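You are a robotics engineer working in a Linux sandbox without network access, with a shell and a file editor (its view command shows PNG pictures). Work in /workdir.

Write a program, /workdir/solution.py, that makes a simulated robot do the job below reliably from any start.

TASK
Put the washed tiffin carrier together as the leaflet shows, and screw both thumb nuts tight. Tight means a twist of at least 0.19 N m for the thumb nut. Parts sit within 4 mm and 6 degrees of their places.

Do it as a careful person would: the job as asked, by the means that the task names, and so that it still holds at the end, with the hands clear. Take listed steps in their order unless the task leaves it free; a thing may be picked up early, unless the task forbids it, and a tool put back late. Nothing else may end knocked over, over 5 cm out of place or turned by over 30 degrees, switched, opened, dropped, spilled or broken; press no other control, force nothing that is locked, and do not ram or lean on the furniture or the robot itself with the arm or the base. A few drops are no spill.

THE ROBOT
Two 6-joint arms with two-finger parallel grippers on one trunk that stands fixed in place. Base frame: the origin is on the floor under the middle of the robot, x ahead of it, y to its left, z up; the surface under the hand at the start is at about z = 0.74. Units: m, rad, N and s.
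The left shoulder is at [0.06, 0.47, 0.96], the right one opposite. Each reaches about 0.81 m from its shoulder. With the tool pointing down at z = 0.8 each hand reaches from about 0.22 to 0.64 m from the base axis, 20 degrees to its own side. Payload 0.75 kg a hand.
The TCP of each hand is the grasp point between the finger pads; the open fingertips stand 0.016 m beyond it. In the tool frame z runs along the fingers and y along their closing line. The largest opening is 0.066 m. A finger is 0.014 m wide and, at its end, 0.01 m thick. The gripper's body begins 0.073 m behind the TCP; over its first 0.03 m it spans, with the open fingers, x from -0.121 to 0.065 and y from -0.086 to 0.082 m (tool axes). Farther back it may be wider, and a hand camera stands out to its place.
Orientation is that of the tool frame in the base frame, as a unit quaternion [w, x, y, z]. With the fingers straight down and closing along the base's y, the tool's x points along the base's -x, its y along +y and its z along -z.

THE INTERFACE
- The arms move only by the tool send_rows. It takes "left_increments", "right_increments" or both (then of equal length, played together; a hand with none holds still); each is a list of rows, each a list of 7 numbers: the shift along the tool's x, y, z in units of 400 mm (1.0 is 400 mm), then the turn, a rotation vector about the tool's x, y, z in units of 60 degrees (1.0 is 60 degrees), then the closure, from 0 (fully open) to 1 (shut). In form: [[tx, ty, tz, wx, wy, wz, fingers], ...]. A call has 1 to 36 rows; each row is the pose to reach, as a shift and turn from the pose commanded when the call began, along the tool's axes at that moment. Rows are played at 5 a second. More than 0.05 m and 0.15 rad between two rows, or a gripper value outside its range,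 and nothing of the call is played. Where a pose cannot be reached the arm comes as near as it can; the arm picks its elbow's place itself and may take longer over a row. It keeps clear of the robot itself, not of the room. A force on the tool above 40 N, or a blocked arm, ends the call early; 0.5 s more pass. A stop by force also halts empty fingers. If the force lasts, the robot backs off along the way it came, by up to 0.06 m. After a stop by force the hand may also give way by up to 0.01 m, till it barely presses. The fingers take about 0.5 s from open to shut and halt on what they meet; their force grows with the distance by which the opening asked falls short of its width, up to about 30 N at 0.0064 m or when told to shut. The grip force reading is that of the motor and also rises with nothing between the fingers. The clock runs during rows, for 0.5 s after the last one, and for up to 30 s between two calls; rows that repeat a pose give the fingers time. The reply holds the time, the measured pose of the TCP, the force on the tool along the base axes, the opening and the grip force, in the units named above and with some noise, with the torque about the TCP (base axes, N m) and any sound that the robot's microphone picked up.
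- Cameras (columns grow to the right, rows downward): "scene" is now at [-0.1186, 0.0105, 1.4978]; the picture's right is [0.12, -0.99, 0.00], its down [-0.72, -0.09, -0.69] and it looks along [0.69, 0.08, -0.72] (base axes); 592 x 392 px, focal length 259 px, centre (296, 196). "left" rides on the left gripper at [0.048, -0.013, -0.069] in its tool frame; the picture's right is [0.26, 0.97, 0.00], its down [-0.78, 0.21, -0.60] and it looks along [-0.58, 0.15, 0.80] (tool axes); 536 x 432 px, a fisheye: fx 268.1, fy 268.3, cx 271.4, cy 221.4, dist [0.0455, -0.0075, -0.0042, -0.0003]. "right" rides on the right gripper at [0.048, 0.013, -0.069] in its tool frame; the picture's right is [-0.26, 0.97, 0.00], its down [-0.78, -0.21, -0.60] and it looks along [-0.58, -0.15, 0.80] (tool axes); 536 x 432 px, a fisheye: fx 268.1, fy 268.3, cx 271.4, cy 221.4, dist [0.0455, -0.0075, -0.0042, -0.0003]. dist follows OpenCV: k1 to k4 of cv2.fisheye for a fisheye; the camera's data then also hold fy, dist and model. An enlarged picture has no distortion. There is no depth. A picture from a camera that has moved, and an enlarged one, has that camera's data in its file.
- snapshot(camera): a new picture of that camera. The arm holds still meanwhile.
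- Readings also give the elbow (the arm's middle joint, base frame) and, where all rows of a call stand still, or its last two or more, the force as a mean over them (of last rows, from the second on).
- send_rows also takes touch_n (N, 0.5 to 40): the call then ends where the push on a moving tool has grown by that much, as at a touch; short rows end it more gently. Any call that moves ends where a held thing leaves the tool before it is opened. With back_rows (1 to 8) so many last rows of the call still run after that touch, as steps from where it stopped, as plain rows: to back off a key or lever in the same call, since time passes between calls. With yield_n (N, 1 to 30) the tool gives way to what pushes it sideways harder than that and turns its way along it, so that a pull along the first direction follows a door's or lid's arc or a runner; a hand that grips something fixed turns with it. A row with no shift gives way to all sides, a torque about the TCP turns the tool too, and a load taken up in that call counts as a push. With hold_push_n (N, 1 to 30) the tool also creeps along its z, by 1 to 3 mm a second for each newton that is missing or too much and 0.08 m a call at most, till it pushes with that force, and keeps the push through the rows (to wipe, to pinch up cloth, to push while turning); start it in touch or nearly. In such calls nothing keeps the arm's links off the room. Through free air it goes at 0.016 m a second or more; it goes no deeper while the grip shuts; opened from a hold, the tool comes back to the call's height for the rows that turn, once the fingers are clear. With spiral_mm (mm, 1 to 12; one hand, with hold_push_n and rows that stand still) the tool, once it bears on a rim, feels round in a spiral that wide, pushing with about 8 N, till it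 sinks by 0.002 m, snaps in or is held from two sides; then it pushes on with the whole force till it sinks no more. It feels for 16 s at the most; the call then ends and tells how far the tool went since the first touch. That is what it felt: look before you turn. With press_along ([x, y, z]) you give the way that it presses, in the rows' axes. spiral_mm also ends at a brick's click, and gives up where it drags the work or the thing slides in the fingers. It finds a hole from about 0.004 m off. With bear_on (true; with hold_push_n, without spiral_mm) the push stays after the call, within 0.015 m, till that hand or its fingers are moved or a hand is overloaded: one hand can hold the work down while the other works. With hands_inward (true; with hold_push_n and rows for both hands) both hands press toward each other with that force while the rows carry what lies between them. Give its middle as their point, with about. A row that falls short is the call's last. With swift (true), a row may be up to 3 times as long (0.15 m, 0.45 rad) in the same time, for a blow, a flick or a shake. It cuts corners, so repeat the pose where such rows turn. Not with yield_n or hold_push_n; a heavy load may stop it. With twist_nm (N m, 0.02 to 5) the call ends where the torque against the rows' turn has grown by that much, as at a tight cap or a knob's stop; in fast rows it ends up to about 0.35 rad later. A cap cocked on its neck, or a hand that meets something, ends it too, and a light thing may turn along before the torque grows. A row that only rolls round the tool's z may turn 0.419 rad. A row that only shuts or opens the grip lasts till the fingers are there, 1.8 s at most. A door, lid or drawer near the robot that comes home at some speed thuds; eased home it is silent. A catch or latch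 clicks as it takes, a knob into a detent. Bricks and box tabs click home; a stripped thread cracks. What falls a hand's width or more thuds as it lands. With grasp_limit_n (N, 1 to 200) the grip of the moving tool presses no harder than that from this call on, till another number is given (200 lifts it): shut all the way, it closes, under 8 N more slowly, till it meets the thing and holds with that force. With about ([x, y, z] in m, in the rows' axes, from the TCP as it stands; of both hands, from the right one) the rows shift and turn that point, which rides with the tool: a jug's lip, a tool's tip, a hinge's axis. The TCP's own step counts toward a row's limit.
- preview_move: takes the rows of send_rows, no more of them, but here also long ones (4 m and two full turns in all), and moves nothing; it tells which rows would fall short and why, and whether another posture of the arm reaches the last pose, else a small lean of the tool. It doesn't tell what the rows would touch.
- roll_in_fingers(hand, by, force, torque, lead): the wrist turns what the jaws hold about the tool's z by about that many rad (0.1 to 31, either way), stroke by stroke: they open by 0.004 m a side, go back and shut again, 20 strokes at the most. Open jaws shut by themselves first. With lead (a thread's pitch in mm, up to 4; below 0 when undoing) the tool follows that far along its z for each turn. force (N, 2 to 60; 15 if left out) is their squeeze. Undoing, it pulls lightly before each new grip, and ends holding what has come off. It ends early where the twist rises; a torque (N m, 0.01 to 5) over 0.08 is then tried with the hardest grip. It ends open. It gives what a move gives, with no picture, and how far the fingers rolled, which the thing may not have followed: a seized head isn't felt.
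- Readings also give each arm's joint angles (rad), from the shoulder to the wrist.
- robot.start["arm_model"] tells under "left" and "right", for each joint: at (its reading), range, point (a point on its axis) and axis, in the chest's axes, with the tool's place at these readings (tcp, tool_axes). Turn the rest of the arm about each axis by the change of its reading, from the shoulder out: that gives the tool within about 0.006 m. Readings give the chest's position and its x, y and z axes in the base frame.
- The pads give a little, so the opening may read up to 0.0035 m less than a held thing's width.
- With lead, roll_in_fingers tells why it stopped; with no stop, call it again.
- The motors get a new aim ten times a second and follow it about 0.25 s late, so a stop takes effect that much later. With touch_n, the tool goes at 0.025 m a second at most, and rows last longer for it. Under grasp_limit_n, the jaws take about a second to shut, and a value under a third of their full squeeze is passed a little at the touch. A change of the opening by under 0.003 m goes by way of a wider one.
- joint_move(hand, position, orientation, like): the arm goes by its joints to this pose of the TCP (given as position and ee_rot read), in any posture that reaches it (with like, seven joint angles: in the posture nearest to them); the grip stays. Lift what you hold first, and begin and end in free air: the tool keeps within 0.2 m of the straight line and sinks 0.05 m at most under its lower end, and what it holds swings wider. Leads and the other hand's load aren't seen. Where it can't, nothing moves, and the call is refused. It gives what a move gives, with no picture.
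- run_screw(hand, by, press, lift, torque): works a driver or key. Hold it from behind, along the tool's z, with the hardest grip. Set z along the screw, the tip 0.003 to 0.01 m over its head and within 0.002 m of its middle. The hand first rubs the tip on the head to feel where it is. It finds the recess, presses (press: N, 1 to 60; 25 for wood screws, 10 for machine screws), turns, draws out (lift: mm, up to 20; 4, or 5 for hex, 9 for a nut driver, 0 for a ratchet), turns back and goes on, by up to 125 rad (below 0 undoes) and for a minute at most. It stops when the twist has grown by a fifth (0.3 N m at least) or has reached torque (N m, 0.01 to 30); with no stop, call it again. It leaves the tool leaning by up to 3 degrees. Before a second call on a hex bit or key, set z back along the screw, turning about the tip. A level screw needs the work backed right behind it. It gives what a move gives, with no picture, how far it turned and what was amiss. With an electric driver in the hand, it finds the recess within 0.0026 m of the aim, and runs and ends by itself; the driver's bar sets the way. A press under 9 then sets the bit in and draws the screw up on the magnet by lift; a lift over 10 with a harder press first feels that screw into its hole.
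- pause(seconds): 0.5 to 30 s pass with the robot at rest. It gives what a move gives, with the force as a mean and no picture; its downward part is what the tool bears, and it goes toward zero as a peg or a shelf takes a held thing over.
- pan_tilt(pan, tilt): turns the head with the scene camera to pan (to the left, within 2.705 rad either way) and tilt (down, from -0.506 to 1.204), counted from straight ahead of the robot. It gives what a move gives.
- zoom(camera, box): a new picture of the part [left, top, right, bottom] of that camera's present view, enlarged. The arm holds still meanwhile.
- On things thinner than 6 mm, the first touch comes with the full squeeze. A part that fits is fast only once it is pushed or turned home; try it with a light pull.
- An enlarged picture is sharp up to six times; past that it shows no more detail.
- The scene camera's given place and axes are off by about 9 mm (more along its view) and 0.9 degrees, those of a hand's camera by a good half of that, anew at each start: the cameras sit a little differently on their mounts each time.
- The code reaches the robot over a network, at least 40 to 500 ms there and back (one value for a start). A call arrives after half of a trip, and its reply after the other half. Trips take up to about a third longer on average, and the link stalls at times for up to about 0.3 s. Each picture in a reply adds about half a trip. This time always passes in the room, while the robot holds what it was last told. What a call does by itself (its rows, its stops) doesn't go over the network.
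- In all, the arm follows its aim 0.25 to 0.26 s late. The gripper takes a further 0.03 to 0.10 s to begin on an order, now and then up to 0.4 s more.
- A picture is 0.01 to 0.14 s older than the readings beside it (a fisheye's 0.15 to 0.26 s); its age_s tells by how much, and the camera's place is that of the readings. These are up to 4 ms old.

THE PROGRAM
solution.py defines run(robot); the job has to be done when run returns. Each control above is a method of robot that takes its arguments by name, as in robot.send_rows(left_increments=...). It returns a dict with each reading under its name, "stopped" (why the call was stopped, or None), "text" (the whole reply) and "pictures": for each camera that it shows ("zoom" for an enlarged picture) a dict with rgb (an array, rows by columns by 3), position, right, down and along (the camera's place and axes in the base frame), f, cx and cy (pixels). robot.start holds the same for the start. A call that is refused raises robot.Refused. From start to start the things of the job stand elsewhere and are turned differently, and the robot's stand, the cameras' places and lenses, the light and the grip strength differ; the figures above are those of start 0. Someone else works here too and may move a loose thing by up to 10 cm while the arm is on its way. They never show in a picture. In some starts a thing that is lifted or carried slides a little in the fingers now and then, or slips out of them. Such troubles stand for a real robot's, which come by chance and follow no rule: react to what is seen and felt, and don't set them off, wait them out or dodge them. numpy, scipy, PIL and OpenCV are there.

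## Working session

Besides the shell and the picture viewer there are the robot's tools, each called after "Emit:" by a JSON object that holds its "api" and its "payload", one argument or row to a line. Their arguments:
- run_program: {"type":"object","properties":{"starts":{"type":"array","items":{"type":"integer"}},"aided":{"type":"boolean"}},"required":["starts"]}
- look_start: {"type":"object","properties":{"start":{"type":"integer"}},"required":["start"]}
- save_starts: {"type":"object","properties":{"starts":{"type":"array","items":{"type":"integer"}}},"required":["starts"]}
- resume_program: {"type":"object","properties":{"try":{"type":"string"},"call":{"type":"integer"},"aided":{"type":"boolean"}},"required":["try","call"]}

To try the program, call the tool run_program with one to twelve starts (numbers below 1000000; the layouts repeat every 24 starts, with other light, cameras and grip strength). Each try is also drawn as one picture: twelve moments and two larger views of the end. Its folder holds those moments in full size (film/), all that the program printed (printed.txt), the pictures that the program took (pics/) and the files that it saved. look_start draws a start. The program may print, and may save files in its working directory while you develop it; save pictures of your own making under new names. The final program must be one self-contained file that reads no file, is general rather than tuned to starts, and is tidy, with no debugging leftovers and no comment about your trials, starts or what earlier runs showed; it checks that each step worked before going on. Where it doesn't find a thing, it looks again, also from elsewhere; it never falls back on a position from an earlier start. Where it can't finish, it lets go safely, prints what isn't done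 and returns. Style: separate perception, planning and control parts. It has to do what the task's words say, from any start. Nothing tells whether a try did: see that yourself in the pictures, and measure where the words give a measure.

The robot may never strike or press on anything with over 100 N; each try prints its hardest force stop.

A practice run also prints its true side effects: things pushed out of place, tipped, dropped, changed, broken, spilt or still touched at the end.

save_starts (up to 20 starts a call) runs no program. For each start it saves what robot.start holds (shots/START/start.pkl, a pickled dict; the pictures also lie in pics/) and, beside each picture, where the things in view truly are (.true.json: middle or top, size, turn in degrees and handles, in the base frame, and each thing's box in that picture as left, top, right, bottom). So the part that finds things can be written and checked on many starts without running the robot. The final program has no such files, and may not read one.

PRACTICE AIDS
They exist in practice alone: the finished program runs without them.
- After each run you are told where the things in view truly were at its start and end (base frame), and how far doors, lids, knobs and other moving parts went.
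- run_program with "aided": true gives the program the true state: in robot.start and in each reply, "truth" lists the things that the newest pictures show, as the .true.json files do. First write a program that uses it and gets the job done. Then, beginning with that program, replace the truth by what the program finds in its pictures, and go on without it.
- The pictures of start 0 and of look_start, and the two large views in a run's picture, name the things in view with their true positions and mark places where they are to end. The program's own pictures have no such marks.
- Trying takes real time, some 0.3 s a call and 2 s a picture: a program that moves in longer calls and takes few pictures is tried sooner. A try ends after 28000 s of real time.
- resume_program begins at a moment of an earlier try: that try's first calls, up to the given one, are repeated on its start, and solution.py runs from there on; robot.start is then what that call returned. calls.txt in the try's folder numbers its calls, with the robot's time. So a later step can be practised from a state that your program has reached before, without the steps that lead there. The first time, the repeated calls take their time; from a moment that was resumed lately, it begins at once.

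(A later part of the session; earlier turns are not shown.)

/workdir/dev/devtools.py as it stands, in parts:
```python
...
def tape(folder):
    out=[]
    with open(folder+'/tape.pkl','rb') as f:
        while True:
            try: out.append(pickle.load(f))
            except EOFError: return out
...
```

Emit:
{"api": "run_program", "payload": {
  "starts": [25,31,37,48,54,76,77,80,81,82,90,95],
  "aided": true
}}

```text
start 25: the program ran to its end; ended at 1585 s after 759 calls; force stops 0; side effects: none; picture: runs/035_start25/film.png
truly, at the start (base frame, m): carrier frame middle [0.385, -0.06, 0.841], turned -90.0 degrees; food tin middle [0.548, -0.351, 0.777], turned -116.0 degrees; food tin middle [0.32, 0.148, 0.777], turned -96.0 degrees; food tin middle [0.515, 0.242, 0.777], turned 51.0 degrees; tin lid middle [0.292, -0.308, 0.766], turned 146.0 degrees; carrying handle middle [0.519, -0.126, 0.786], turned -75.0 degrees; thumb nut middle [0.305, -0.19, 0.758], turned -81.0 degrees; thumb nut middle [0.426, -0.186, 0.758], turned -25.0 degrees; brown draining board middle [0.405, -0.06, 0.745], turned -90.0 degrees; tiffin carrier leaflet middle [0.747, -0.008, 0.873], turned -91.0 degrees
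truly, at the end (base frame, m): carrier frame middle [0.373, -0.001, 0.841], turned -136.0 degrees; food tin middle [0.372, -0.002, 0.783], turned -136.0 degrees; food tin middle [0.373, -0.001, 0.833], turned -137.0 degrees; food tin middle [0.374, -0.002, 0.883], turned 44.0 degrees; tin lid middle [0.375, -0.002, 0.921], turned -109.0 degrees; carrying handle middle [0.373, 0.0, 0.951], turned -136.0 degrees; thumb nut middle [0.426, 0.051, 0.927], turned 113.0 degrees; thumb nut middle [0.319, -0.053, 0.927], turned 22.0 degrees; brown draining board middle [0.405, -0.06, 0.745], turned -90.0 degrees; tiffin carrier leaflet middle [0.747, -0.008, 0.873], turned -91.0 degrees

start 31: the program ran to its end; ended at 1827 s after 815 calls; force stops 0; side effects: none; picture: runs/035_start31/film.png
truly, at the start (base frame, m): carrier frame middle [0.453, 0.048, 0.841], turned -177.0 degrees; food tin middle [0.566, -0.197, 0.777], turned -154.0 degrees; food tin middle [0.405, 0.261, 0.777], turned -82.0 degrees; food tin middle [0.603, 0.191, 0.777], turned 179.0 degrees; tin lid middle [0.375, -0.213, 0.766], turned -91.0 degrees; carrying handle middle [0.516, -0.058, 0.786], turned -176.0 degrees; thumb nut middle [0.265, 0.079, 0.748], turned -168.0 degrees; thumb nut middle [0.279, -0.237, 0.758], turned -35.0 degrees; brown draining board middle [0.458, 0.006, 0.745], turned -91.0 degrees
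truly, at the end (base frame, m): carrier frame middle [0.349, -0.009, 0.841], turned 101.0 degrees; food tin middle [0.349, -0.008, 0.783], turned -79.0 degrees; food tin middle [0.349, -0.009, 0.833], turned 101.0 degrees; food tin middle [0.349, -0.009, 0.883], turned 101.0 degrees; tin lid middle [0.348, -0.009, 0.921], turned 176.0 degrees; carrying handle middle [0.349, -0.008, 0.951], turned -79.0 degrees; thumb nut middle [0.335, 0.064, 0.927], turned -149.0 degrees; thumb nut middle [0.363, -0.081, 0.927], turned 166.0 degrees; brown draining board middle [0.458, 0.006, 0.745], turned -91.0 degrees
Trouble: there is no clear way for the right arm

start 37: the program ran to its end; ended at 1854 s after 832 calls; force stops 0; side effects: none; picture: runs/035_start37/film.png
truly, at the start (base frame, m): carrier frame middle [0.414, -0.025, 0.841], turned -114.0 degrees; food tin middle [0.521, -0.251, 0.777], turned 169.0 degrees; food tin middle [0.305, 0.286, 0.777], turned -61.0 degrees; food tin middle [0.532, 0.286, 0.777], turned 123.0 degrees; tin lid middle [0.316, -0.313, 0.766], turned 52.0 degrees; carrying handle middle [0.577, -0.047, 0.786], turned 74.0 degrees; thumb nut middle [0.477, 0.147, 0.758], turned -177.0 degrees; thumb nut middle [0.209, -0.12, 0.751], turned 98.0 degrees; brown draining board middle [0.4, -0.025, 0.745], turned -90.0 degrees
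truly, at the end (base frame, m): carrier frame middle [0.375, -0.006, 0.841], turned -110.0 degrees; food tin middle [0.374, -0.006, 0.783], turned 71.0 degrees; food tin middle [0.374, -0.006, 0.833], turned 70.0 degrees; food tin middle [0.375, -0.006, 0.883], turned 70.0 degrees; tin lid middle [0.376, -0.006, 0.921], turned -57.0 degrees; carrying handle middle [0.374, -0.005, 0.951], turned 70.0 degrees; thumb nut middle [0.399, 0.063, 0.927], turned 36.0 degrees; thumb nut middle [0.35, -0.076, 0.927], turned -49.0 degrees; brown draining board middle [0.399, -0.024, 0.745], turned -90.0 degrees

start 48: the program ran to its end; ended at 1580 s after 727 calls; force stops 0; side effects: none; picture: runs/035_start48/film.png
truly, at the start (base frame, m): carrier frame middle [0.379, 0.065, 0.841], turned -90.0 degrees; food tin middle [0.56, -0.151, 0.777], turned 89.0 degrees; food tin middle [0.264, 0.29, 0.777], turned -68.0 degrees; food tin middle [0.539, 0.342, 0.777], turned 63.0 degrees; tin lid middle [0.274, -0.193, 0.766], turned 95.0 degrees; carrying handle middle [0.524, 0.065, 0.786], turned -87.0 degrees; thumb nut middle [0.248, -0.093, 0.758], turned 86.0 degrees; thumb nut middle [0.22, 0.145, 0.758], turned -110.0 degrees; brown draining board middle [0.399, 0.065, 0.745], turned -90.0 degrees
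truly, at the end (base frame, m): carrier frame middle [0.35, 0.04, 0.841], turned -97.0 degrees; food tin middle [0.351, 0.039, 0.783], turned 83.0 degrees; food tin middle [0.35, 0.039, 0.833], turned 82.0 degrees; food tin middle [0.349, 0.039, 0.883], turned 83.0 degrees; tin lid middle [0.348, 0.039, 0.921], turned -30.0 degrees; carrying handle middle [0.35, 0.039, 0.951], turned -97.0 degrees; thumb nut middle [0.341, -0.033, 0.927], turned -60.0 degrees; thumb nut middle [0.358, 0.114, 0.927], turned -70.0 degrees; brown draining board middle [0.399, 0.065, 0.745], turned -90.0 degrees

start 54: the program ran to its end; ended at 1691 s after 774 calls; force stops 0; side effects: none; picture: runs/035_start54/film.png
truly, at the start (base frame, m): carrier frame middle [0.498, -0.1, 0.841], turned 98.0 degrees; food tin middle [0.684, -0.397, 0.777], turned -113.0 degrees; food tin middle [0.452, 0.154, 0.777], turned 168.0 degrees; food tin middle [0.677, 0.134, 0.777], turned 59.0 degrees; tin lid middle [0.505, -0.346, 0.766], turned 179.0 degrees; carrying handle middle [0.658, -0.097, 0.786], turned 113.0 degrees; thumb nut middle [0.365, -0.251, 0.748], turned 99.0 degrees; thumb nut middle [0.387, -0.325, 0.758], turned -106.0 degrees; brown draining board middle [0.555, -0.155, 0.745], turned -87.0 degrees
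truly, at the end (base frame, m): carrier frame middle [0.401, 0.015, 0.841], turned 121.0 degrees; food tin middle [0.403, 0.016, 0.783], turned -59.0 degrees; food tin middle [0.403, 0.015, 0.833], turned -59.0 degrees; food tin middle [0.403, 0.014, 0.883], turned 122.0 degrees; tin lid middle [0.403, 0.014, 0.921], turned -161.0 degrees; carrying handle middle [0.403, 0.015, 0.951], turned 121.0 degrees; thumb nut middle [0.363, 0.078, 0.927], turned -74.0 degrees; thumb nut middle [0.44, -0.049, 0.927], turned 116.0 degrees; brown draining board middle [0.555, -0.155, 0.745], turned -87.0 degrees; steamer pot middle [0.472, 0.834, 0.827], turned -123.0 degrees; deep pan middle [0.095, 0.838, 0.837], turned -90.0 degrees; stock pot middle [0.096, 0.83, 0.84], turned -116.0 degrees

start 76: the program ran to its end; ended at 1756 s after 784 calls; force stops 0; side effects: none; picture: runs/035_start76/film.png
truly, at the start (base frame, m): carrier frame middle [0.487, -0.124, 0.841], turned -89.0 degrees; food tin middle [0.627, -0.388, 0.777], turned 77.0 degrees; food tin middle [0.399, 0.178, 0.777], turned -23.0 degrees; food tin middle [0.594, 0.098, 0.777], turned -84.0 degrees; tin lid middle [0.447, -0.412, 0.766], turned -121.0 degrees; carrying handle middle [0.607, -0.098, 0.786], turned 89.0 degrees; thumb nut middle [0.328, -0.131, 0.758], turned -168.0 degrees; thumb nut middle [0.315, 0.02, 0.752], turned 177.0 degrees; brown draining board middle [0.507, -0.124, 0.745], turned -89.0 degrees
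truly, at the end (base frame, m): carrier frame middle [0.366, 0.016, 0.841], turned -50.0 degrees; food tin middle [0.367, 0.016, 0.783], turned 130.0 degrees; food tin middle [0.367, 0.015, 0.833], turned 129.0 degrees; food tin middle [0.367, 0.014, 0.883], turned -50.0 degrees; tin lid middle [0.366, 0.013, 0.921], turned 27.0 degrees; carrying handle middle [0.367, 0.015, 0.951], turned 130.0 degrees; thumb nut middle [0.413, -0.041, 0.927], turned 157.0 degrees; thumb nut middle [0.318, 0.072, 0.927], turned 18.0 degrees; brown draining board middle [0.507, -0.123, 0.745], turned -89.0 degrees; steamer pot middle [0.422, 0.834, 0.827], turned -123.0 degrees; deep pan middle [0.045, 0.838, 0.837], turned -90.0 degrees; stock pot middle [0.046, 0.83, 0.84], turned -116.0 degrees; tiffin carrier leaflet middle [0.832, -0.103, 0.873], turned -92.0 degrees

start 77: the program ran to its end; ended at 1676 s after 733 calls; force stops 0; side effects: none; picture: runs/035_start77/film.png
truly, at the start (base frame, m): carrier frame middle [0.438, -0.077, 0.841], turned -90.0 degrees; food tin middle [0.62, -0.331, 0.777], turned 85.0 degrees; food tin middle [0.33, 0.192, 0.777], turned -53.0 degrees; food tin middle [0.566, 0.137, 0.777], turned 52.0 degrees; tin lid middle [0.336, -0.309, 0.766], turned -136.0 degrees; carrying handle middle [0.604, -0.097, 0.786], turned 64.0 degrees; thumb nut middle [0.256, -0.13, 0.748], turned -15.0 degrees; thumb nut middle [0.362, 0.056, 0.758], turned -158.0 degrees; brown draining board middle [0.458, -0.077, 0.745], turned -90.0 degrees
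truly, at the end (base frame, m): carrier frame middle [0.413, -0.007, 0.841], turned -80.0 degrees; food tin middle [0.414, -0.006, 0.783], turned 100.0 degrees; food tin middle [0.414, -0.007, 0.833], turned 100.0 degrees; food tin middle [0.415, -0.007, 0.883], turned 100.0 degrees; tin lid middle [0.415, -0.007, 0.921], turned 145.0 degrees; carrying handle middle [0.413, -0.006, 0.951], turned 101.0 degrees; thumb nut middle [0.426, -0.08, 0.927], turned -135.0 degrees; thumb nut middle [0.4, 0.066, 0.927], turned 147.0 degrees; brown draining board middle [0.457, -0.077, 0.745], turned -90.0 degrees

start 80: the program crashed; ended at 1632 s after 648 calls; force stops 0; side effects: none; picture: runs/035_start80/film.png
truly, at the start (base frame, m): carrier frame middle [0.432, 0.003, 0.841], turned 89.0 degrees; food tin middle [0.598, -0.248, 0.777], turned 108.0 degrees; food tin middle [0.353, 0.261, 0.777], turned 93.0 degrees; food tin middle [0.588, 0.239, 0.777], turned 109.0 degrees; tin lid middle [0.406, -0.293, 0.766], turned -140.0 degrees; carrying handle middle [0.607, -0.012, 0.786], turned -76.0 degrees; thumb nut middle [0.262, 0.001, 0.748], turned 71.0 degrees; thumb nut middle [0.287, -0.265, 0.758], turned -110.0 degrees; brown draining board middle [0.459, -0.044, 0.745], turned -89.0 degrees
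truly, at the end (base frame, m): carrier frame middle [0.382, -0.007, 0.841], turned 82.0 degrees; food tin middle [0.383, -0.006, 0.783], turned 82.0 degrees; food tin middle [0.383, -0.006, 0.833], turned -98.0 degrees; food tin middle [0.383, -0.006, 0.883], turned 81.0 degrees; tin lid middle [0.383, -0.005, 0.921], turned -29.0 degrees; carrying handle middle [0.381, -0.006, 0.951], turned -98.0 degrees; thumb nut middle [0.473, 0.46, 0.748], turned 161.0 degrees; thumb nut middle [0.371, -0.08, 0.928], turned 24.0 degrees; steamer pot middle [0.372, 0.934, 0.827], turned -123.0 degrees
Trouble: the fingers missed the nut
Trouble: not found
Trouble: not found
Trouble: not found
Traceback (most recent call last):
  File "/workdir/dev/p9_job.py", line 470, in work
    job.assemble()
    ~~~~~~~~~~~~^^
  File "solution.py", line 22, in assemble
    if part.pose is None: raise Trouble('not found')
                          ^^^^^^^^^^^^^^^^^^^^^^^^^^
p5_arm.Trouble: not found

During handling of the above exception, another exception occurred:

Traceback (most recent call last):
  File "solution.py", line 58, in run
    job=X(Rec(robot)); DEV.TROUBLES[1]=4; work(job); DIR[0]=0
                                          ~~~~^^^^^
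  File "/workdir/dev/p9_job.py", line 473, in work
    DEV.log('TROUBLE', trouble); DEV.troubled()  #DEV
                                 ~~~~~~~~~~~~^^
  File "/workdir/dev/devtools.py", line 18, in troubled
    if TROUBLES[0]>=TROUBLES[1]: raise End('too many troubles')
                                 ^^^^^^^^^^^^^^^^^^^^^^^^^^^^^^
devtools.End: too many troubles

start 81: the program ran to its end; ended at 1920 s after 702 calls; force stops 0; side effects: none; picture: runs/035_start81/film.png
truly, at the start (base frame, m): carrier frame middle [0.438, -0.133, 0.841], turned 4.0 degrees; food tin middle [0.559, -0.411, 0.777], turned 41.0 degrees; food tin middle [0.35, 0.13, 0.777], turned -126.0 degrees; food tin middle [0.535, 0.043, 0.777], turned -83.0 degrees; tin lid middle [0.342, -0.426, 0.766], turned -68.0 degrees; carrying handle middle [0.577, -0.176, 0.786], turned -85.0 degrees; thumb nut middle [0.32, -0.264, 0.758], turned -137.0 degrees; thumb nut middle [0.313, -0.196, 0.758], turned 138.0 degrees; brown draining board middle [0.452, -0.18, 0.745], turned -88.0 degrees
truly, at the end (base frame, m): carrier frame middle [0.379, -0.048, 0.841], turned 119.0 degrees; food tin middle [0.379, -0.049, 0.783], turned 118.0 degrees; food tin middle [0.379, -0.049, 0.833], turned -62.0 degrees; food tin middle [0.379, -0.048, 0.883], turned -62.0 degrees; tin lid middle [0.379, -0.047, 0.921], turned -53.0 degrees; carrying handle middle [0.378, -0.048, 0.951], turned -62.0 degrees; thumb nut middle [0.343, 0.017, 0.927], turned 139.0 degrees; thumb nut middle [0.414, -0.113, 0.927], turned 17.0 degrees; brown draining board middle [0.451, -0.18, 0.745], turned -88.0 degrees

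start 82: the program ran to its end; ended at 1549 s after 745 calls; force stops 0; side effects: none; picture: runs/035_start82/film.png
truly, at the start (base frame, m): carrier frame middle [0.386, -0.126, 0.841], turned -90.0 degrees; food tin middle [0.525, -0.385, 0.777], turned -7.0 degrees; food tin middle [0.331, 0.178, 0.777], turned 102.0 degrees; food tin middle [0.538, 0.122, 0.777], turned -166.0 degrees; tin lid middle [0.319, -0.389, 0.766], turned -97.0 degrees; carrying handle middle [0.549, -0.104, 0.786], turned -3.0 degrees; thumb nut middle [0.349, -0.278, 0.758], turned 49.0 degrees; thumb nut middle [0.215, -0.277, 0.752], turned 61.0 degrees; brown draining board middle [0.406, -0.126, 0.745], turned -90.0 degrees; tiffin carrier leaflet middle [0.757, -0.002, 0.873], turned -93.0 degrees
truly, at the end (base frame, m): carrier frame middle [0.349, -0.047, 0.841], turned -74.0 degrees; food tin middle [0.349, -0.046, 0.783], turned 106.0 degrees; food tin middle [0.349, -0.047, 0.833], turned -74.0 degrees; food tin middle [0.349, -0.046, 0.883], turned 106.0 degrees; tin lid middle [0.349, -0.045, 0.921], turned -137.0 degrees; carrying handle middle [0.348, -0.047, 0.951], turned 105.0 degrees; thumb nut middle [0.329, 0.024, 0.927], turned -76.0 degrees; thumb nut middle [0.369, -0.118, 0.927], turned -43.0 degrees; brown draining board middle [0.405, -0.126, 0.745], turned -90.0 degrees
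Trouble: the right arm was stopped: stopped in row 9 (right hand): the held thing left the tool; the commanded pose is now the measured one

start 90: the program ran to its end; ended at 1568 s after 679 calls; force stops 0; side effects: none; picture: runs/035_start90/film.png
truly, at the start (base frame, m): carrier frame middle [0.382, -0.12, 0.841], turned -91.0 degrees; food tin middle [0.52, -0.337, 0.777], turned 66.0 degrees; food tin middle [0.284, 0.14, 0.777], turned -132.0 degrees; food tin middle [0.516, 0.094, 0.777], turned -173.0 degrees; tin lid middle [0.315, -0.38, 0.766], turned -87.0 degrees; carrying handle middle [0.51, -0.088, 0.786], turned -93.0 degrees; thumb nut middle [0.234, -0.239, 0.758], turned -109.0 degrees; thumb nut middle [0.253, -0.158, 0.758], turned -124.0 degrees; brown draining board middle [0.402, -0.12, 0.745], turned -91.0 degrees; tiffin carrier leaflet middle [0.738, -0.038, 0.873], turned -93.0 degrees
truly, at the end (base frame, m): carrier frame middle [0.354, -0.021, 0.841], turned -101.0 degrees; food tin middle [0.354, -0.022, 0.784], turned 79.0 degrees; food tin middle [0.355, -0.022, 0.834], turned -101.0 degrees; food tin middle [0.354, -0.023, 0.884], turned -101.0 degrees; tin lid middle [0.353, -0.023, 0.921], turned 127.0 degrees; carrying handle middle [0.355, -0.023, 0.951], turned -101.0 degrees; thumb nut middle [0.34, -0.094, 0.927], turned -152.0 degrees; thumb nut middle [0.369, 0.051, 0.928], turned 30.0 degrees; brown draining board middle [0.402, -0.12, 0.745], turned -91.0 degrees; steamer pot middle [0.322, 0.884, 0.827], turned -123.0 degrees; tiffin carrier leaflet middle [0.738, -0.038, 0.873], turned -93.0 degrees

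start 95: the program crashed; ended at 1197 s after 505 calls; force stops 0; side effects: tiffin nut1 is still touched; picture: runs/035_start95/film.png
truly, at the start (base frame, m): carrier frame middle [0.366, -0.175, 0.841], turned 0.0 degrees; food tin middle [0.524, -0.404, 0.777], turned -49.0 degrees; food tin middle [0.296, 0.175, 0.777], turned -97.0 degrees; food tin middle [0.564, 0.078, 0.777], turned 100.0 degrees; tin lid middle [0.313, -0.394, 0.766], turned -112.0 degrees; carrying handle middle [0.637, -0.136, 0.752], turned -87.0 degrees; thumb nut middle [0.24, -0.126, 0.758], turned -134.0 degrees; thumb nut middle [0.216, -0.27, 0.748], turned 143.0 degrees; brown draining board middle [0.409, -0.118, 0.745], turned -87.0 degrees; tiffin carrier leaflet middle [0.771, -0.025, 0.873], turned -88.0 degrees
truly, at the end (base frame, m): carrier frame middle [0.269, -0.1, 0.841], turned -72.0 degrees; food tin middle [0.269, -0.1, 0.833], turned 107.0 degrees; food tin middle [0.269, -0.1, 0.783], turned -71.0 degrees; food tin middle [0.269, -0.1, 0.883], turned 108.0 degrees; tin lid middle [0.27, -0.1, 0.921], turned -154.0 degrees; carrying handle middle [0.268, -0.1, 0.951], turned -72.0 degrees; thumb nut middle [0.45, -0.287, 0.758], turned -135.0 degrees; thumb nut middle [0.246, -0.029, 0.933], turned -54.0 degrees; brown draining board middle [0.409, -0.118, 0.745], turned -87.0 degrees
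Trouble: the left arm was stopped: stopped in row 9 (left hand): the held thing left the tool; the commanded pose is now the measured one
Trouble: the right arm was stopped: stopped in row 19 (right hand): the held thing left the tool; the commanded pose is now the measured one
Trouble: the handle did not go on to the rods
Trouble: the nut or the frame is not where it should be
Traceback (most recent call last):
  File "/workdir/dev/p9_job.py", line 470, in work
    job.assemble()
    ~~~~~~~~~~~~^^
  File "solution.py", line 26, in assemble
    self.bring(part,lambda:seat_poses(scene,part),seats=True)
    ~~~~~~~~~~^^^^^^^^^^^^^^^^^^^^^^^^^^^^^^^^^^^^^^^^^^^^^^^
  File "/workdir/dev/p9_job.py", line 263, in bring
    self.put_on(transfer) if transfer.seats else self.put_down(transfer)
    ~~~~~~~~~~~^^^^^^^^^^
  File "/workdir/dev/p9_job.py", line 350, in put_on
    if look()[1] < mouth - 4 * MM:
       ~~~~^^
  File "/workdir/dev/p9_job.py", line 335, in look
    raise Trouble(f"the {part.name} or the frame is not where it should be")
p5_arm.Trouble: the nut or the frame is not where it should be

During handling of the above exception, another exception occurred:

Traceback (most recent call last):
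  File "solution.py", line 58, in run
    job=X(Rec(robot)); DEV.TROUBLES[1]=4; work(job); DIR[0]=0
                                          ~~~~^^^^^
  File "/workdir/dev/p9_job.py", line 473, in work
    DEV.log('TROUBLE', trouble); DEV.troubled()  #DEV
                                 ~~~~~~~~~~~~^^
  File "/workdir/dev/devtools.py", line 18, in troubled
    if TROUBLES[0]>=TROUBLES[1]: raise End('too many troubles')
                                 ^^^^^^^^^^^^^^^^^^^^^^^^^^^^^^
devtools.End: too many troubles
```

```bash
cd /workdir/runs; for s in 25 31 37 48 54; do echo "## $s"; grep " X " 035_start$s/log.txt | sed -E 's/^ *[0-9.]+ //; s/0\.([0-9]{2})@/\1@/g; s/np.float64//g; s/( -?0[0-9]@5\.[4-8][0-9])+//' | cut -c1-330; done
```

```text
## 25
#447 X phase 1 {'left': 5.48, 'right': 5.51}
#486 X L on  f0.07 5.48 04@5.90 -01@5.95 -04@5.99 05@6.05 03@6.09 06@6.14 09@6.19 04@6.23 15@6.27 19@6.30 12@6.30 20@6.31
#499 X L off f-0.08 6.31 18@6.27 14@6.22 01@6.18 03@6.13 02@6.08 -02@6.03 02@5.99 01@5.94
#515 X L on  f0.06 5.85 05@5.94 03@5.99 -00@6.03 06@6.08 01@6.13 04@6.18 11@6.22 15@6.25 32@6.29 14@6.30 30@6.30 13@6.30
#531 X L off f-0.07 6.30 20@6.28 13@6.23 08@6.18 03@6.13 00@6.08 03@6.03 01@5.99 01@5.94
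#547 X L on  f0.05 5.85 03@5.94 03@5.99 03@6.03 07@6.08 07@6.13 06@6.18 09@6.22 12@6.26 27@6.29 15@6.31 28@6.31 15@6.31
#551 X phase 2 {'left': 6.31, 'right': 5.5}
#584 X R on  f0.08 5.50 13@5.73 12@5.77 12@5.82 11@5.86 10@5.88 00@5.92 01@5.97 11@5.99 26@6.02 34@6.06
#594 X R off f-0.09 6.06 11@6.06 19@6.04 12@5.99 11@5.95 10@5.90
#611 X R on  f0.08 5.83 03@5.91 02@5.96 19@6.00 08@6.00 16@6.03 13@6.03 30@6.06 13@6.07 27@6.08 26@6.08
#615 X phase 3 {'left': 6.31, 'right': 6.08}
#640 X L off f-0.04 6.31 24@6.31 29@6.31 21@6.31 27@6.31 25@6.31
#647 X L on  f0.08 6.31 15@6.31 17@6.31
#651 X phase 4 {'left': 6.31, 'right': 6.08}
#679 X R off f-0.06 6.08 25@6.08 21@6.04 14@6.00 17@5.99 12@5.95 01@5.91 11@5.82
#696 X R on  f0.07 5.82 04@5.91 01@5.95 10@5.97 17@5.99 26@6.02 20@6.02 26@6.06 20@6.07 23@6.08 08@6.08
#698 X rif right 6.08 ['time_s: 1450.5', 'stopped: the force on the tool changed by as much as was asked; the commanded pose is now the measured one', 'fingers rolled: 0.0', 'strokes: 0'] the force on the tool changed by as much as was asked; the commanded pose is now the measured one   -1.9    0.5   11.4 | -4.98   1.91  64.06
#705 X phase 5 {'left': 6.31, 'right': 6.08}
#719 X TROUBLE the left arm was stopped: stopped in row 2 (left hand): the held thing left the tool; the commanded pose is now the measured one
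#742 X L on  f0.06 6.31 21@6.31 06@6.30
#744 X rif left 6.34 ['time_s: 1542.5', 'fingers rolled: 0.698', 'strokes: 2'] None    2.6    5.9  -13.0 |  2.75  -4.80 -55.27
#749 X rif left 6.35 ['time_s: 1555.9', 'fingers rolled: 0.698', 'strokes: 1'] None   -4.2    1.0  -15.3 |  1.83  -0.42 -19.18
#754 X rif left 6.34 ['time_s: 1576.8', 'fingers rolled: 0.105', 'strokes: 1', 'stopped: the grip shut on nothing'] the grip shut on nothing    8.5   11.2  -23.4 |  2.68  -0.70 -13.40
## 31
#499 X phase 1 {'right': 5.5, 'left': 5.51}
#536 X R on  f0.04 5.50 05@5.93 05@5.98 09@6.03 06@6.07 10@6.12 07@6.16 13@6.21 18@6.26 23@6.29 39@6.33
#550 X R off f-0.08 6.33 18@6.29 07@6.24 04@6.19 06@6.15 01@6.10 04@6.05 02@6.01 04@5.96 -01@5.91
#566 X R on  f0.09 5.82 03@5.91 02@5.96 -01@6.01 04@6.06 01@6.10 01@6.15 06@6.20 10@6.24 19@6.29 28@6.33 23@6.34 36@6.37
#584 X R off f-0.05 6.37 24@6.33 18@6.28 07@6.23 06@6.19 06@6.14 02@6.09 04@6.05 05@6.00 06@5.95 -01@5.91
#601 X R on  f0.06 5.81 04@5.90 07@5.95 04@5.99 07@6.04 03@6.09 07@6.14 07@6.19 08@6.23 20@6.28 24@6.32 31@6.34 31@6.36 39@6.37
#605 X phase 2 {'right': 6.37, 'left': 5.5}
#639 X L on  f0.07 5.50 17@5.64 14@5.69 15@5.73 16@5.78 17@5.83 19@5.87 20@5.91 20@5.95 22@6.00 29@6.04 31@6.05 48@6.08
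#647 X L off f-0.05 6.08 26@6.04 20@5.99 18@5.94 13@5.85
#657 X L on  f0.07 5.85 17@5.89 22@5.94 19@5.98 24@6.03 35@6.07
#661 X phase 3 {'right': 6.36, 'left': 6.07}
#692 X R off f-0.07 6.36 06@6.32 07@6.27 02@6.22 05@6.18 05@6.13 04@6.08 01@6.03 03@5.99 04@5.94
#722 X R on  f0.09 5.85 04@5.94 02@5.99 -02@6.03 04@6.08 -01@6.13 -02@6.17 08@6.22 03@6.27 06@6.31 07@6.36 04@6.41 05@6.45 04@6.50 07@6.55 07@6.59 06@6.64 04@6.69 05@6.73 06@6.78 07@6.83 07@6.88 07@6.92 08@6.97 43@6.97
#726 X phase 4 {'right': 6.97, 'left': 6.07}
#751 X L off f-0.07 6.07 31@6.07 46@6.07 26@6.07 28@6.07 44@6.07
#759 X L on  f0.08 6.07 18@6.07 45@6.07
#761 X rif left 6.07 ['time_s: 1725.8', 'fingers rolled: 0.454', 'strokes: 2', 'stopped: the grip shut on nothing'] the grip shut on nothing   11.2   10.7  -18.3 | -0.04   0.00 -72.85
#768 X phase 5 {'right': 6.96, 'left': 6.07}
#786 X R off f-0.08 6.96 31@6.96 21@6.97 28@6.97 -01@6.96 05@6.96
#788 X TROUBLE the carrier or its nut is not where it was
#808 X R on  f0.08 6.96 21@6.97 24@6.96
#810 X rif right 6.96 ['time_s: 1817.9', 'fingers rolled: 0.0', 'strokes: 0', 'stopped: the jaws are shut, and hold nothing'] the jaws are shut, and hold nothing   -1.7   -2.4  -10.8 | -1.09  -0.00  20.55
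## 37
#444 X phase 1 {'left': 5.5, 'right': 5.52}
#480 X L on  f0.07 5.50 02@5.93 02@5.97 04@6.02 07@6.07 17@6.11 26@6.15 39@6.19
#491 X L off f-0.07 6.19 26@6.16 13@6.11 08@6.06 03@6.02 06@5.97 02@5.92
#503 X L on  f0.03 5.83 05@5.92 08@5.97 08@6.02 13@6.06 17@6.11 28@6.16 26@6.16 39@6.19
#517 X L off f-0.07 6.19 24@6.16 19@6.11 10@6.07 04@6.02 05@5.97 03@5.93
#529 X L on  f0.06 5.83 03@5.93 04@5.97 07@6.02 12@6.07 17@6.11 22@6.15 26@6.16 37@6.19
#533 X phase 2 {'left': 6.19, 'right': 5.51}
#595 X R on  f0.06 5.51 02@5.91 06@5.95 09@5.98 08@6.02 06@6.06 07@6.09 04@6.13 06@6.16 04@6.20 06@6.24 06@6.28 09@6.31 08@6.35 06@6.38 09@6.42 08@6.46 09@6.49 08@6.53 05@6.57 08@6.60 09@6.64 12@6.67 08@6.71 11@6.74 12@6.78 08@6.82 09@6.85 09@6.89 26@6.92 25@6.92 34@6.92
#625 X R off f-0.06 6.92 08@6.88 08@6.84 09@6.79 10@6.76 09@6.71 03@6.67 06@6.63 07@6.59 05@6.55 09@6.51 01@6.47 04@6.43 05@6.39 04@6.34 09@6.30 04@6.26 07@6.22 04@6.18 05@6.14 03@6.10 03@6.06 04@6.01 02@5.97 01@5.93
#663 X R on  f0.04 5.81 09@5.92 07@5.96 04@5.99 05@6.03 08@6.06 10@6.10 05@6.14 07@6.17 04@6.21 09@6.25 14@6.28 09@6.32 07@6.36 10@6.39 07@6.43 10@6.47 11@6.50 10@6.54 10@6.58 10@6.61 10@6.65 11@6.69 15@6.72 11@6.76 12@6.79 10@6.83 13@6.87 13@6.90 15@6.90 42@6.90
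#667 X phase 3 {'left': 6.18, 'right': 6.86}
#691 X L off f-0.07 6.17 22@6.16 35@6.15 -04@6.15 15@6.15 25@6.15
#699 X L on  f0.05 6.15 21@6.14 29@6.14
#703 X phase 4 {'left': 6.14, 'right': 6.86}
#751 X R off f-0.05 6.85 11@6.81 09@6.78 10@6.74 09@6.71 02@6.67 09@6.63 08@6.60 07@6.56 07@6.53 02@6.49 04@6.45 10@6.41 10@6.38 04@6.34 01@6.30 08@6.27 03@6.23 04@6.20 03@6.16 00@6.12 05@6.09 08@6.05 05@6.02 02@5.98 06@5.94 03@5.91
#767 X R on  f0.05 5.84 15@5.91 08@5.94 12@5.98 16@6.01 17@6.05 12@6.06 23@6.09 33@6.12 39@6.13
#769 X rif right 6.13 ['time_s: 1721.5', 'stopped: the force on the tool changed by as much as was asked; the commanded pose is now the measured one', 'fingers rolled: 0.017', 'strokes: 1'] the force on the tool changed by as much as was asked; the commanded pose is now the measured one    0.9   -0.2   18.1 | -3.19  -2.23  64.95
#776 X phase 5 {'left': 6.14, 'right': 6.13}
#796 X L off f-0.04 6.14 18@6.14 38@6.12 22@6.07 17@6.02 12@5.97 08@5.93 10@5.88
#809 X TROUBLE the left arm was stopped: stopped in row 2 (left hand): the held thing left the tool; the commanded pose is now the measured one
#827 X rif left 6.10 ['time_s: 1844.7', 'fingers rolled: 0.192', 'strokes: 2', 'stopped: the twist at the wrist rose to the torque asked for'] the twist at the wrist rose to the torque asked for   -1.7    1.1  -12.8 |  2.64   1.02 -23.42
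## 48
#447 X phase 1 {'right': 5.54, 'left': 5.51}
#485 X R on  f0.06 5.54 04@5.91 08@5.94 05@5.98 04@6.01 03@6.05 06@6.09 17@6.12 19@6.16 37@6.19
#498 X R off f-0.08 6.19 22@6.19 18@6.15 13@6.11 09@6.07 02@6.03 03@5.99 01@5.94 03@5.90
#511 X R on  f0.08 5.82 05@5.90 02@5.94 05@5.98 08@6.03 -03@6.07 06@6.11 07@6.15 11@6.19 33@6.22
#528 X R off f-0.07 6.22 35@6.21 27@6.18 20@6.14 14@6.10 03@6.06 03@6.03 05@5.99 03@5.96 02@5.92
#541 X R on  f0.08 5.84 00@5.93 -03@5.97 -01@6.01 02@6.05 04@6.09 04@6.14 20@6.18 30@6.21 39@6.23
#545 X phase 2 {'right': 6.23, 'left': 5.53}
#578 X L on  f0.08 5.53 11@5.67 07@5.71 10@5.76 17@5.81 19@5.84 09@5.89 06@5.94 04@5.98 27@6.03 40@6.08
#587 X L off f-0.06 6.08 30@6.06 21@6.01 14@5.96 07@5.92
#597 X L on  f0.08 5.82 -01@5.91 04@5.96 20@6.00 34@6.05
#601 X phase 3 {'right': 6.23, 'left': 6.05}
#627 X R off f-0.06 6.23 46@6.23 26@6.22 43@6.22 46@6.22 27@6.22
#634 X R on  f0.08 6.22 50@6.22
#638 X phase 4 {'right': 6.22, 'left': 6.05}
#662 X L off f-0.03 6.05 20@6.00 19@5.96 14@5.91
#672 X L on  f0.08 5.82 -01@5.91 05@5.94 25@5.99 34@6.04
#674 X rif left 6.08 ['time_s: 1482.9', 'fingers rolled: 0.105', 'strokes: 2', 'stopped: the twist at the wrist rose to the torque asked for'] the twist at the wrist rose to the torque asked for   -0.2    1.5   -5.0 |  1.38   0.52  11.63
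#681 X phase 5 {'right': 6.22, 'left': 6.08}
#698 X R off f-0.11 6.22 11@6.22 15@6.22 20@6.22 34@6.22 17@6.22
#700 X TROUBLE the carrier or its nut is not where it was
#720 X R on  f0.07 6.22 18@6.22 25@6.22
#722 X rif right 6.21 ['time_s: 1570.6', 'fingers rolled: 0.0', 'strokes: 0', 'stopped: the jaws are shut, and hold nothing'] the jaws are shut, and hold nothing    1.3   -3.5  -12.8 | -1.63   0.10  20.14
## 54
#481 X phase 1 {'right': 5.61, 'left': 5.49}
#517 X R on  f0.05 5.61 06@5.94 06@5.99 05@6.04 07@6.08 09@6.13 16@6.17 28@6.21 30@6.25 13@6.25 16@6.25
#529 X R off f-0.05 6.25 21@6.21 17@6.16 07@6.11 05@6.07 00@6.02 03@5.97 04@5.93
#541 X R on  f0.03 5.83 04@5.93 04@5.98 06@6.02 09@6.07 12@6.12 17@6.16 24@6.20 36@6.24
#558 X R off f-0.05 6.23 19@6.20 17@6.16 10@6.11 08@6.06 04@6.01 03@5.97 03@5.92
#570 X R on  f0.05 5.82 01@5.92 02@5.96 02@6.01 04@6.06 05@6.10 16@6.15 20@6.19 33@6.24
#574 X phase 2 {'right': 6.24, 'left': 5.49}
#608 X L on  f0.06 5.49 11@5.72 11@5.77 05@5.80 17@5.85 20@5.89 20@5.94 20@5.99 33@6.03 25@6.04 35@6.08
#617 X L off f-0.08 6.08 20@6.04 14@5.99 13@5.95 09@5.91
#631 X L on  f0.07 5.81 12@5.86 16@5.91 12@5.95 12@5.97 22@6.01 26@6.05 15@6.06 39@6.08
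#635 X phase 3 {'right': 6.24, 'left': 6.08}
#659 X R off f-0.07 6.24 29@6.23 30@6.23 07@6.23 36@6.23 20@6.23
#670 X R on  f0.06 6.23 26@6.23 15@6.23
#674 X phase 4 {'right': 6.23, 'left': 6.08}
#702 X L off f-0.08 6.08 19@6.03 10@5.99 09@5.94
#713 X L on  f0.04 5.85 15@5.89 15@5.93 23@5.98 24@6.02 34@6.06
#715 X rif left 6.08 ['time_s: 1555.0', 'fingers rolled: 0.436', 'strokes: 2', 'stopped: the twist at the wrist rose to the torque asked for'] the twist at the wrist rose to the torque asked for    0.8    0.4  -12.0 |  1.16  -0.05 -29.75
#722 X phase 5 {'right': 6.23, 'left': 6.08}
#739 X R off f-0.06 6.23 20@6.23 23@6.23 22@6.23 -06@6.23 -03@6.23
#741 X TROUBLE the carrier or its nut is not where it was
#762 X R on  f0.06 6.23 24@6.23 09@6.23
#764 X rif right 6.23 ['time_s: 1659.5', 'fingers rolled: 0.698', 'strokes: 2'] None   -5.3   -0.8  -11.5 |  1.04   1.26 -58.07
#769 X rif right 6.23 ['time_s: 1681.9', 'fingers rolled: 0.262', 'strokes: 1', 'stopped: the grip shut on nothing'] the grip shut on nothing    6.2  -10.7  -10.2 | -0.84   0.36 -22.92
```

```bash
cd /workdir/runs; for s in 76 77 81 82 90; do echo "## $s"; grep " X " 035_start$s/log.txt | grep -v rif | sed -E 's/^ *[0-9.]+ //; s/0\.([0-9]{2})@/\1@/g; s/np.float64//g; s/( -?0[0-9]@5\.[4-8][0-9])+//' | cut -c1-300; done
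```

```text
## 76
#512 X phase 1 {'right': 5.54, 'left': 5.49}
#545 X R on  f0.08 5.53 04@5.91 06@5.96 01@6.01 05@6.05 13@6.10 18@6.14 36@6.18
#556 X R off f-0.10 6.18 13@6.13 05@6.09 07@6.04 -00@5.99 05@5.94 -00@5.90
#567 X R on  f0.08 5.80 02@5.90 01@5.94 03@5.99 05@6.04 12@6.09 19@6.13 35@6.18
#581 X R off f-0.09 6.18 16@6.13 07@6.08 05@6.04 02@5.99 03@5.94
#593 X R on  f0.06 5.80 07@5.90 03@5.94 06@5.99 06@6.04 12@6.08 14@6.13 23@6.18 35@6.22
#597 X phase 2 {'right': 6.22, 'left': 5.5}
#631 X L on  f0.09 5.50 17@5.78 17@5.82 11@5.86 22@5.91 -00@5.96 21@6.00 27@6.05 31@6.06 38@6.10
#640 X L off f-0.08 6.10 24@6.06 15@6.01 13@5.96 14@5.91 16@5.87 14@5.82
#651 X L on  f0.06 5.82 25@5.86 14@5.91 12@5.96 23@6.01 28@6.02 41@6.06
#655 X phase 3 {'right': 6.22, 'left': 6.06}
#679 X R off f-0.07 6.22 41@6.22 17@6.22 33@6.22 44@6.22 12@6.22
#686 X R on  f0.06 6.22 44@6.21
#690 X phase 4 {'right': 6.21, 'left': 6.06}
#716 X L off f-0.05 6.06 23@6.03 17@5.98 11@5.93 20@5.90 20@5.86 12@5.81
#729 X L on  f0.08 5.80 06@5.90 01@5.95 03@5.99 28@6.03 33@6.07 10@6.07 38@6.10
#738 X phase 5 {'right': 6.22, 'left': 6.11}
#755 X R off f-0.08 6.22 19@6.21 30@6.21 31@6.21 02@6.21 01@6.21
#757 X TROUBLE the carrier or its nut is not where it was
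#777 X R on  f0.07 6.21 29@6.21 21@6.21
## 77
#437 X phase 1 {'left': 5.52, 'right': 5.52}
#473 X L on  f0.06 5.52 04@5.90 03@5.94 06@5.99 04@6.04 06@6.09 06@6.13 17@6.18 25@6.22 29@6.24 39@6.28
#486 X L off f-0.06 6.28 20@6.23 16@6.18 07@6.14 04@6.09 04@6.04 05@6.00 04@5.95 07@5.91
#500 X L on  f0.07 5.81 01@5.90 02@5.95 02@6.00 03@6.04 03@6.09 05@6.14 13@6.18 23@6.23 28@6.24 38@6.28
#516 X L off f-0.06 6.28 22@6.23 16@6.19 10@6.14 04@6.09 05@6.04 02@5.99 04@5.95 01@5.90
#530 X L on  f0.06 5.81 02@5.90 05@5.95 02@5.99 07@6.04 03@6.09 11@6.13 16@6.18 26@6.23 25@6.24 36@6.28
#534 X phase 2 {'left': 6.28, 'right': 5.5}
#570 X R on  f0.07 5.50 10@5.79 09@5.83 14@5.88 11@5.91 15@5.94 17@5.98 21@6.02 20@6.06 26@6.06 28@6.06
#578 X R off f-0.07 6.06 21@6.02 11@5.97 09@5.93
#592 X R on  f0.05 5.83 13@5.88 12@5.92 13@5.96 20@5.99 22@6.02 29@6.06 31@6.06 37@6.10
#596 X phase 3 {'left': 6.28, 'right': 6.1}
#621 X L off f-0.06 6.28 12@6.28 34@6.28 20@6.28 16@6.28 40@6.27
#629 X L on  f0.07 6.27 30@6.28 35@6.28
#633 X phase 4 {'left': 6.28, 'right': 6.09}
#659 X R off f-0.05 6.09 23@6.06 19@6.01 16@5.97 08@5.94 06@5.90
#672 X R on  f0.07 5.81 14@5.90 10@5.94 12@5.98 22@6.02 30@6.06 26@6.06 38@6.09
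#686 X phase 5 {'left': 6.26, 'right': 6.12}
#703 X L off f-0.10 6.26 17@6.27 18@6.26 17@6.26 -05@6.26 -04@6.26
#705 X TROUBLE the carrier or its nut is not where it was
#726 X L on  f0.09 6.26 12@6.26 13@6.26
## 81
#410 X phase 1 {'left': 5.52, 'right': 5.52}
#445 X L on  f0.06 5.52 01@5.90 03@5.95 06@5.99 08@6.04 08@6.09 20@6.14 33@6.18 32@6.21 36@6.21
#457 X L off f-0.04 6.21 28@6.20 16@6.15 10@6.11 09@6.06 09@6.01 07@5.96 07@5.92
#469 X L on  f0.05 5.82 04@5.92 04@5.96 07@6.01 09@6.06 10@6.11 17@6.14 30@6.18 34@6.21
#484 X L off f-0.05 6.21 30@6.19 22@6.15 11@6.10 06@6.05 03@6.01 09@5.96 04@5.91
#500 X L on  f0.07 5.81 -02@5.91 03@5.96 03@6.00 08@6.05 13@6.10 24@6.14 30@6.18 32@6.22 27@6.22 25@6.23 28@6.23 15@6.23
#504 X phase 2 {'left': 6.23, 'right': 5.51}
#538 X R on  f0.04 5.51 08@5.93 09@5.98 06@6.02 06@6.07 14@6.08 29@6.08 19@6.08
#546 X R off f-0.09 6.08 -01@6.03 -02@5.99 01@5.94
#559 X R on  f0.03 5.84 04@5.94 07@5.99 07@6.04 26@6.08 17@6.08 14@6.08
#563 X phase 3 {'left': 6.23, 'right': 6.08}
#587 X L off f-0.05 6.23 27@6.23 32@6.23 18@6.23 27@6.23 21@6.23
#594 X L on  f0.05 6.22 20@6.23 23@6.23
#598 X phase 4 {'left': 6.23, 'right': 6.08}
#623 X R off f-0.04 6.08 06@6.04 06@5.99 05@5.94 10@5.89
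#635 X R on  f0.06 5.84 02@5.94 00@5.99 06@6.04 26@6.08 17@6.08 13@6.08
#649 X phase 5 {'left': 6.23, 'right': 6.08}
#666 X L off f-0.06 6.23 17@6.23 17@6.23 29@6.23 01@6.23 -00@6.23
#668 X TROUBLE the carrier or its nut is not where it was
#690 X L on  f0.07 6.23 18@6.23 09@6.23
## 82
#454 X phase 1 {'left': 5.52, 'right': 5.53}
#490 X L on  f0.06 5.52 04@5.94 03@5.99 09@6.03 11@6.08 13@6.13 20@6.18 17@6.19 36@6.22
#502 X L off f-0.04 6.22 24@6.21 18@6.16 13@6.11 07@6.07 04@6.02 08@5.97 06@5.92
#516 X L on  f0.09 5.83 02@5.92 -01@5.97 -00@6.01 02@6.06 05@6.11 12@6.15 21@6.19 25@6.21 29@6.22 15@6.22
#531 X L off f-0.07 6.22 26@6.20 15@6.16 03@6.11 09@6.06 03@6.01 06@5.97 07@5.92
#544 X L on  f0.08 5.82 05@5.92 03@5.97 04@6.01 07@6.06 09@6.11 16@6.15 28@6.19 23@6.22 34@6.23
#548 X phase 2 {'left': 6.22, 'right': 5.52}
#583 X R on  f0.07 5.52 11@5.66 09@5.70 15@5.75 13@5.80 12@5.84 14@5.89 15@5.91 14@5.95 20@6.00 18@6.02 26@6.05 21@6.09 14@6.09 17@6.09
#593 X R off f-0.06 6.09 12@6.09 27@6.06 20@6.02 15@5.97 07@5.92
#609 X R on  f0.08 5.83 11@5.92 16@5.97 19@5.98 24@6.02 31@6.06 16@6.06 25@6.08 08@6.08 12@6.08
#613 X phase 3 {'left': 6.22, 'right': 6.08}
#637 X L off f-0.05 6.22 29@6.22 05@6.22 22@6.22 30@6.22 07@6.22
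#644 X L on  f0.08 6.22 36@6.22
#648 X phase 4 {'left': 6.22, 'right': 6.08}
#673 X R off f-0.06 6.08 18@6.04 15@5.99 08@5.94
#688 X R on  f0.09 5.85 08@5.94 18@5.99 15@6.02 20@6.02 29@6.06 16@6.06 26@6.09 07@6.09 18@6.09
#697 X phase 5 {'left': 6.22, 'right': 6.12}
#715 X L off f-0.05 6.22 31@6.22 29@6.22 19@6.22 07@6.22 05@6.22
#717 X TROUBLE the carrier or its nut is not where it was
#738 X L on  f0.04 6.22 21@6.22 18@6.22
## 90
#441 X phase 1 {'right': 5.56, 'left': 5.51}
#493 X R on  f0.05 5.56 03@5.93 05@5.97 03@6.01 -00@6.05 06@6.09 03@6.13 04@6.17 06@6.21 05@6.25 06@6.29 08@6.34 09@6.38 05@6.42 06@6.46 10@6.50 13@6.54 08@6.58 06@6.63 08@6.67 09@6.71 08@6.75 07@6.79 23@6.80 05@6.80 24@6.80
#501 X R off f-0.05 6.80 30@6.81 14@6.80 29@6.80 34@6.80 12@6.80
#506 X R on  f0.04 6.80 27@6.80 02@6.80
#517 X R off f-0.03 6.80 32@6.80 17@6.80 28@6.80 25@6.80 17@6.80
#522 X R on  f0.07 6.80 21@6.80 10@6.80
#526 X phase 2 {'right': 6.8, 'left': 5.5}
#547 X L on  f0.09 5.51 10@5.50 28@5.51
#551 X L off f-0.05 5.51 12@5.51
#558 X L on  f0.03 5.50
#562 X phase 3 {'right': 6.8, 'left': 5.51}
#586 X R off f-0.07 6.80 30@6.80 13@6.80 27@6.80 30@6.80 13@6.80
#594 X R on  f0.07 6.80 28@6.80 28@6.80
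#598 X phase 4 {'right': 6.8, 'left': 5.51}
#620 X L off f-0.08 5.51
#627 X L on  f0.05 5.51 17@5.51 30@5.51
#646 X phase 5 {'right': 6.8, 'left': 5.51}
#664 X R off f-0.03 6.80 33@6.80 20@6.80 29@6.80 32@6.80 18@6.80
#672 X R on  f0.06 6.80 23@6.80 14@6.80
```

```bash
cd /workdir/dev; cat > ang.py <<'E'
import sys,numpy as np, devtools as D
w=lambda a:(a+180)%360-180
for run,side,call in (('035_start31','R',722),('035_start37','R',595),('035_start37','R',663),('035_start81','R',538),('035_start81','R',635),('035_start90','R',493),('032_start76','R',545),('032_start89','R',600),('032_start95','R',575),('032_start82','R',600),('032_start82','L',640),('032_start82','L',552),('032_start80','L',620),('032_start75','L',775),('031_start25','R',520),('031_start31','R',560)):
    T=D.tape('/workdir/runs/'+run); tr=T[min(call,len(T)-1)][2]['truth']
    fr=[t for t in tr if t['name']=='carrier frame'][0]; H=[t for t in tr if t['name']=='carrying handle'][0]
    nuts=[t for t in tr if t['name']=='thumb nut']; k=int((nuts[0]['centre'][1]>nuts[1]['centre'][1])!=(side=='L')); n=nuts[k]
    out=np.degrees(np.arctan2(*(np.array(n['centre'])-fr['centre'])[1::-1]))
    print(run,side,'nut',k,'yaw %4d  rel frame %4d rel handle %4d rel outward %4d'%(n['yaw'],w(n['yaw']-fr['yaw']),w(n['yaw']-H['yaw']),w(n['yaw']-out)),'rod',int(w(out-fr['yaw'])),'tilt',n['tilt'],H['tilt'],n['foot_top_z'],H['foot_top_z'])
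E
python ang.py
```

```text
035_start31 R nut 1 yaw  147  rel frame   63 rel handle -118 rel outward -117 rod -179 tilt 0 0 [0.919, 0.936] [0.915, 0.987]
035_start37 R nut 1 yaw   36  rel frame  137 rel handle  -42 rel outward  136 rod 0 tilt 0 0 [0.918, 0.935] [0.914, 0.987]
035_start37 R nut 1 yaw   42  rel frame  144 rel handle  -36 rel outward  143 rod 0 tilt 0 0 [0.918, 0.935] [0.914, 0.987]
035_start81 R nut 1 yaw  -13  rel frame -102 rel handle   78 rel outward   77 rod -179 tilt 0 0 [0.919, 0.936] [0.915, 0.987]
035_start81 R nut 1 yaw  -13  rel frame -102 rel handle   79 rel outward   78 rod 179 tilt 0 0 [0.919, 0.936] [0.915, 0.987]
035_start90 R nut 0 yaw -151  rel frame  -53 rel handle  -54 rel outward  -53 rod 0 tilt 0 0 [0.918, 0.936] [0.915, 0.988]
032_start76 R nut 0 yaw   32  rel frame  123 rel handle  -57 rel outward  122 rod 0 tilt 0 0 [0.919, 0.936] [0.915, 0.987]
032_start89 R nut 1 yaw   45  rel frame  140 rel handle  140 rel outward  139 rod 0 tilt 0 0 [0.919, 0.936] [0.915, 0.987]
032_start95 R nut 0 yaw   34  rel frame  -49 rel handle  131 rel outward  131 rod 179 tilt 0 0 [0.919, 0.936] [0.915, 0.987]
032_start82 R nut 1 yaw -155  rel frame  -61 rel handle  119 rel outward  -61 rod 0 tilt 0 0 [0.919, 0.936] [0.915, 0.987]
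032_start82 L nut 0 yaw  -31  rel frame   62 rel handle -118 rel outward -117 rod 179 tilt 0 0 [0.919, 0.936] [0.914, 0.987]
032_start82 L nut 0 yaw  -28  rel frame   66 rel handle -114 rel outward -114 rod -179 tilt 0 0 [0.919, 0.936] [0.915, 0.987]
032_start80 L nut 0 yaw   65  rel frame   -8 rel handle  173 rel outward   -7 rod 0 tilt 0 0 [0.919, 0.936] [0.915, 0.987]
032_start75 L nut 1 yaw -124  rel frame  -29 rel handle  -29 rel outward  151 rod 179 tilt 0 0 [0.919, 0.936] [0.915, 0.987]
031_start25 R nut 1 yaw   31  rel frame  124 rel handle  124 rel outward  124 rod 0 tilt 1 1 [0.918, 0.936] [0.914, 0.988]
031_start31 R nut 1 yaw    6  rel frame  107 rel handle  107 rel outward  106 rod 0 tilt 0 1 [0.918, 0.935] [0.913, 0.988]
```

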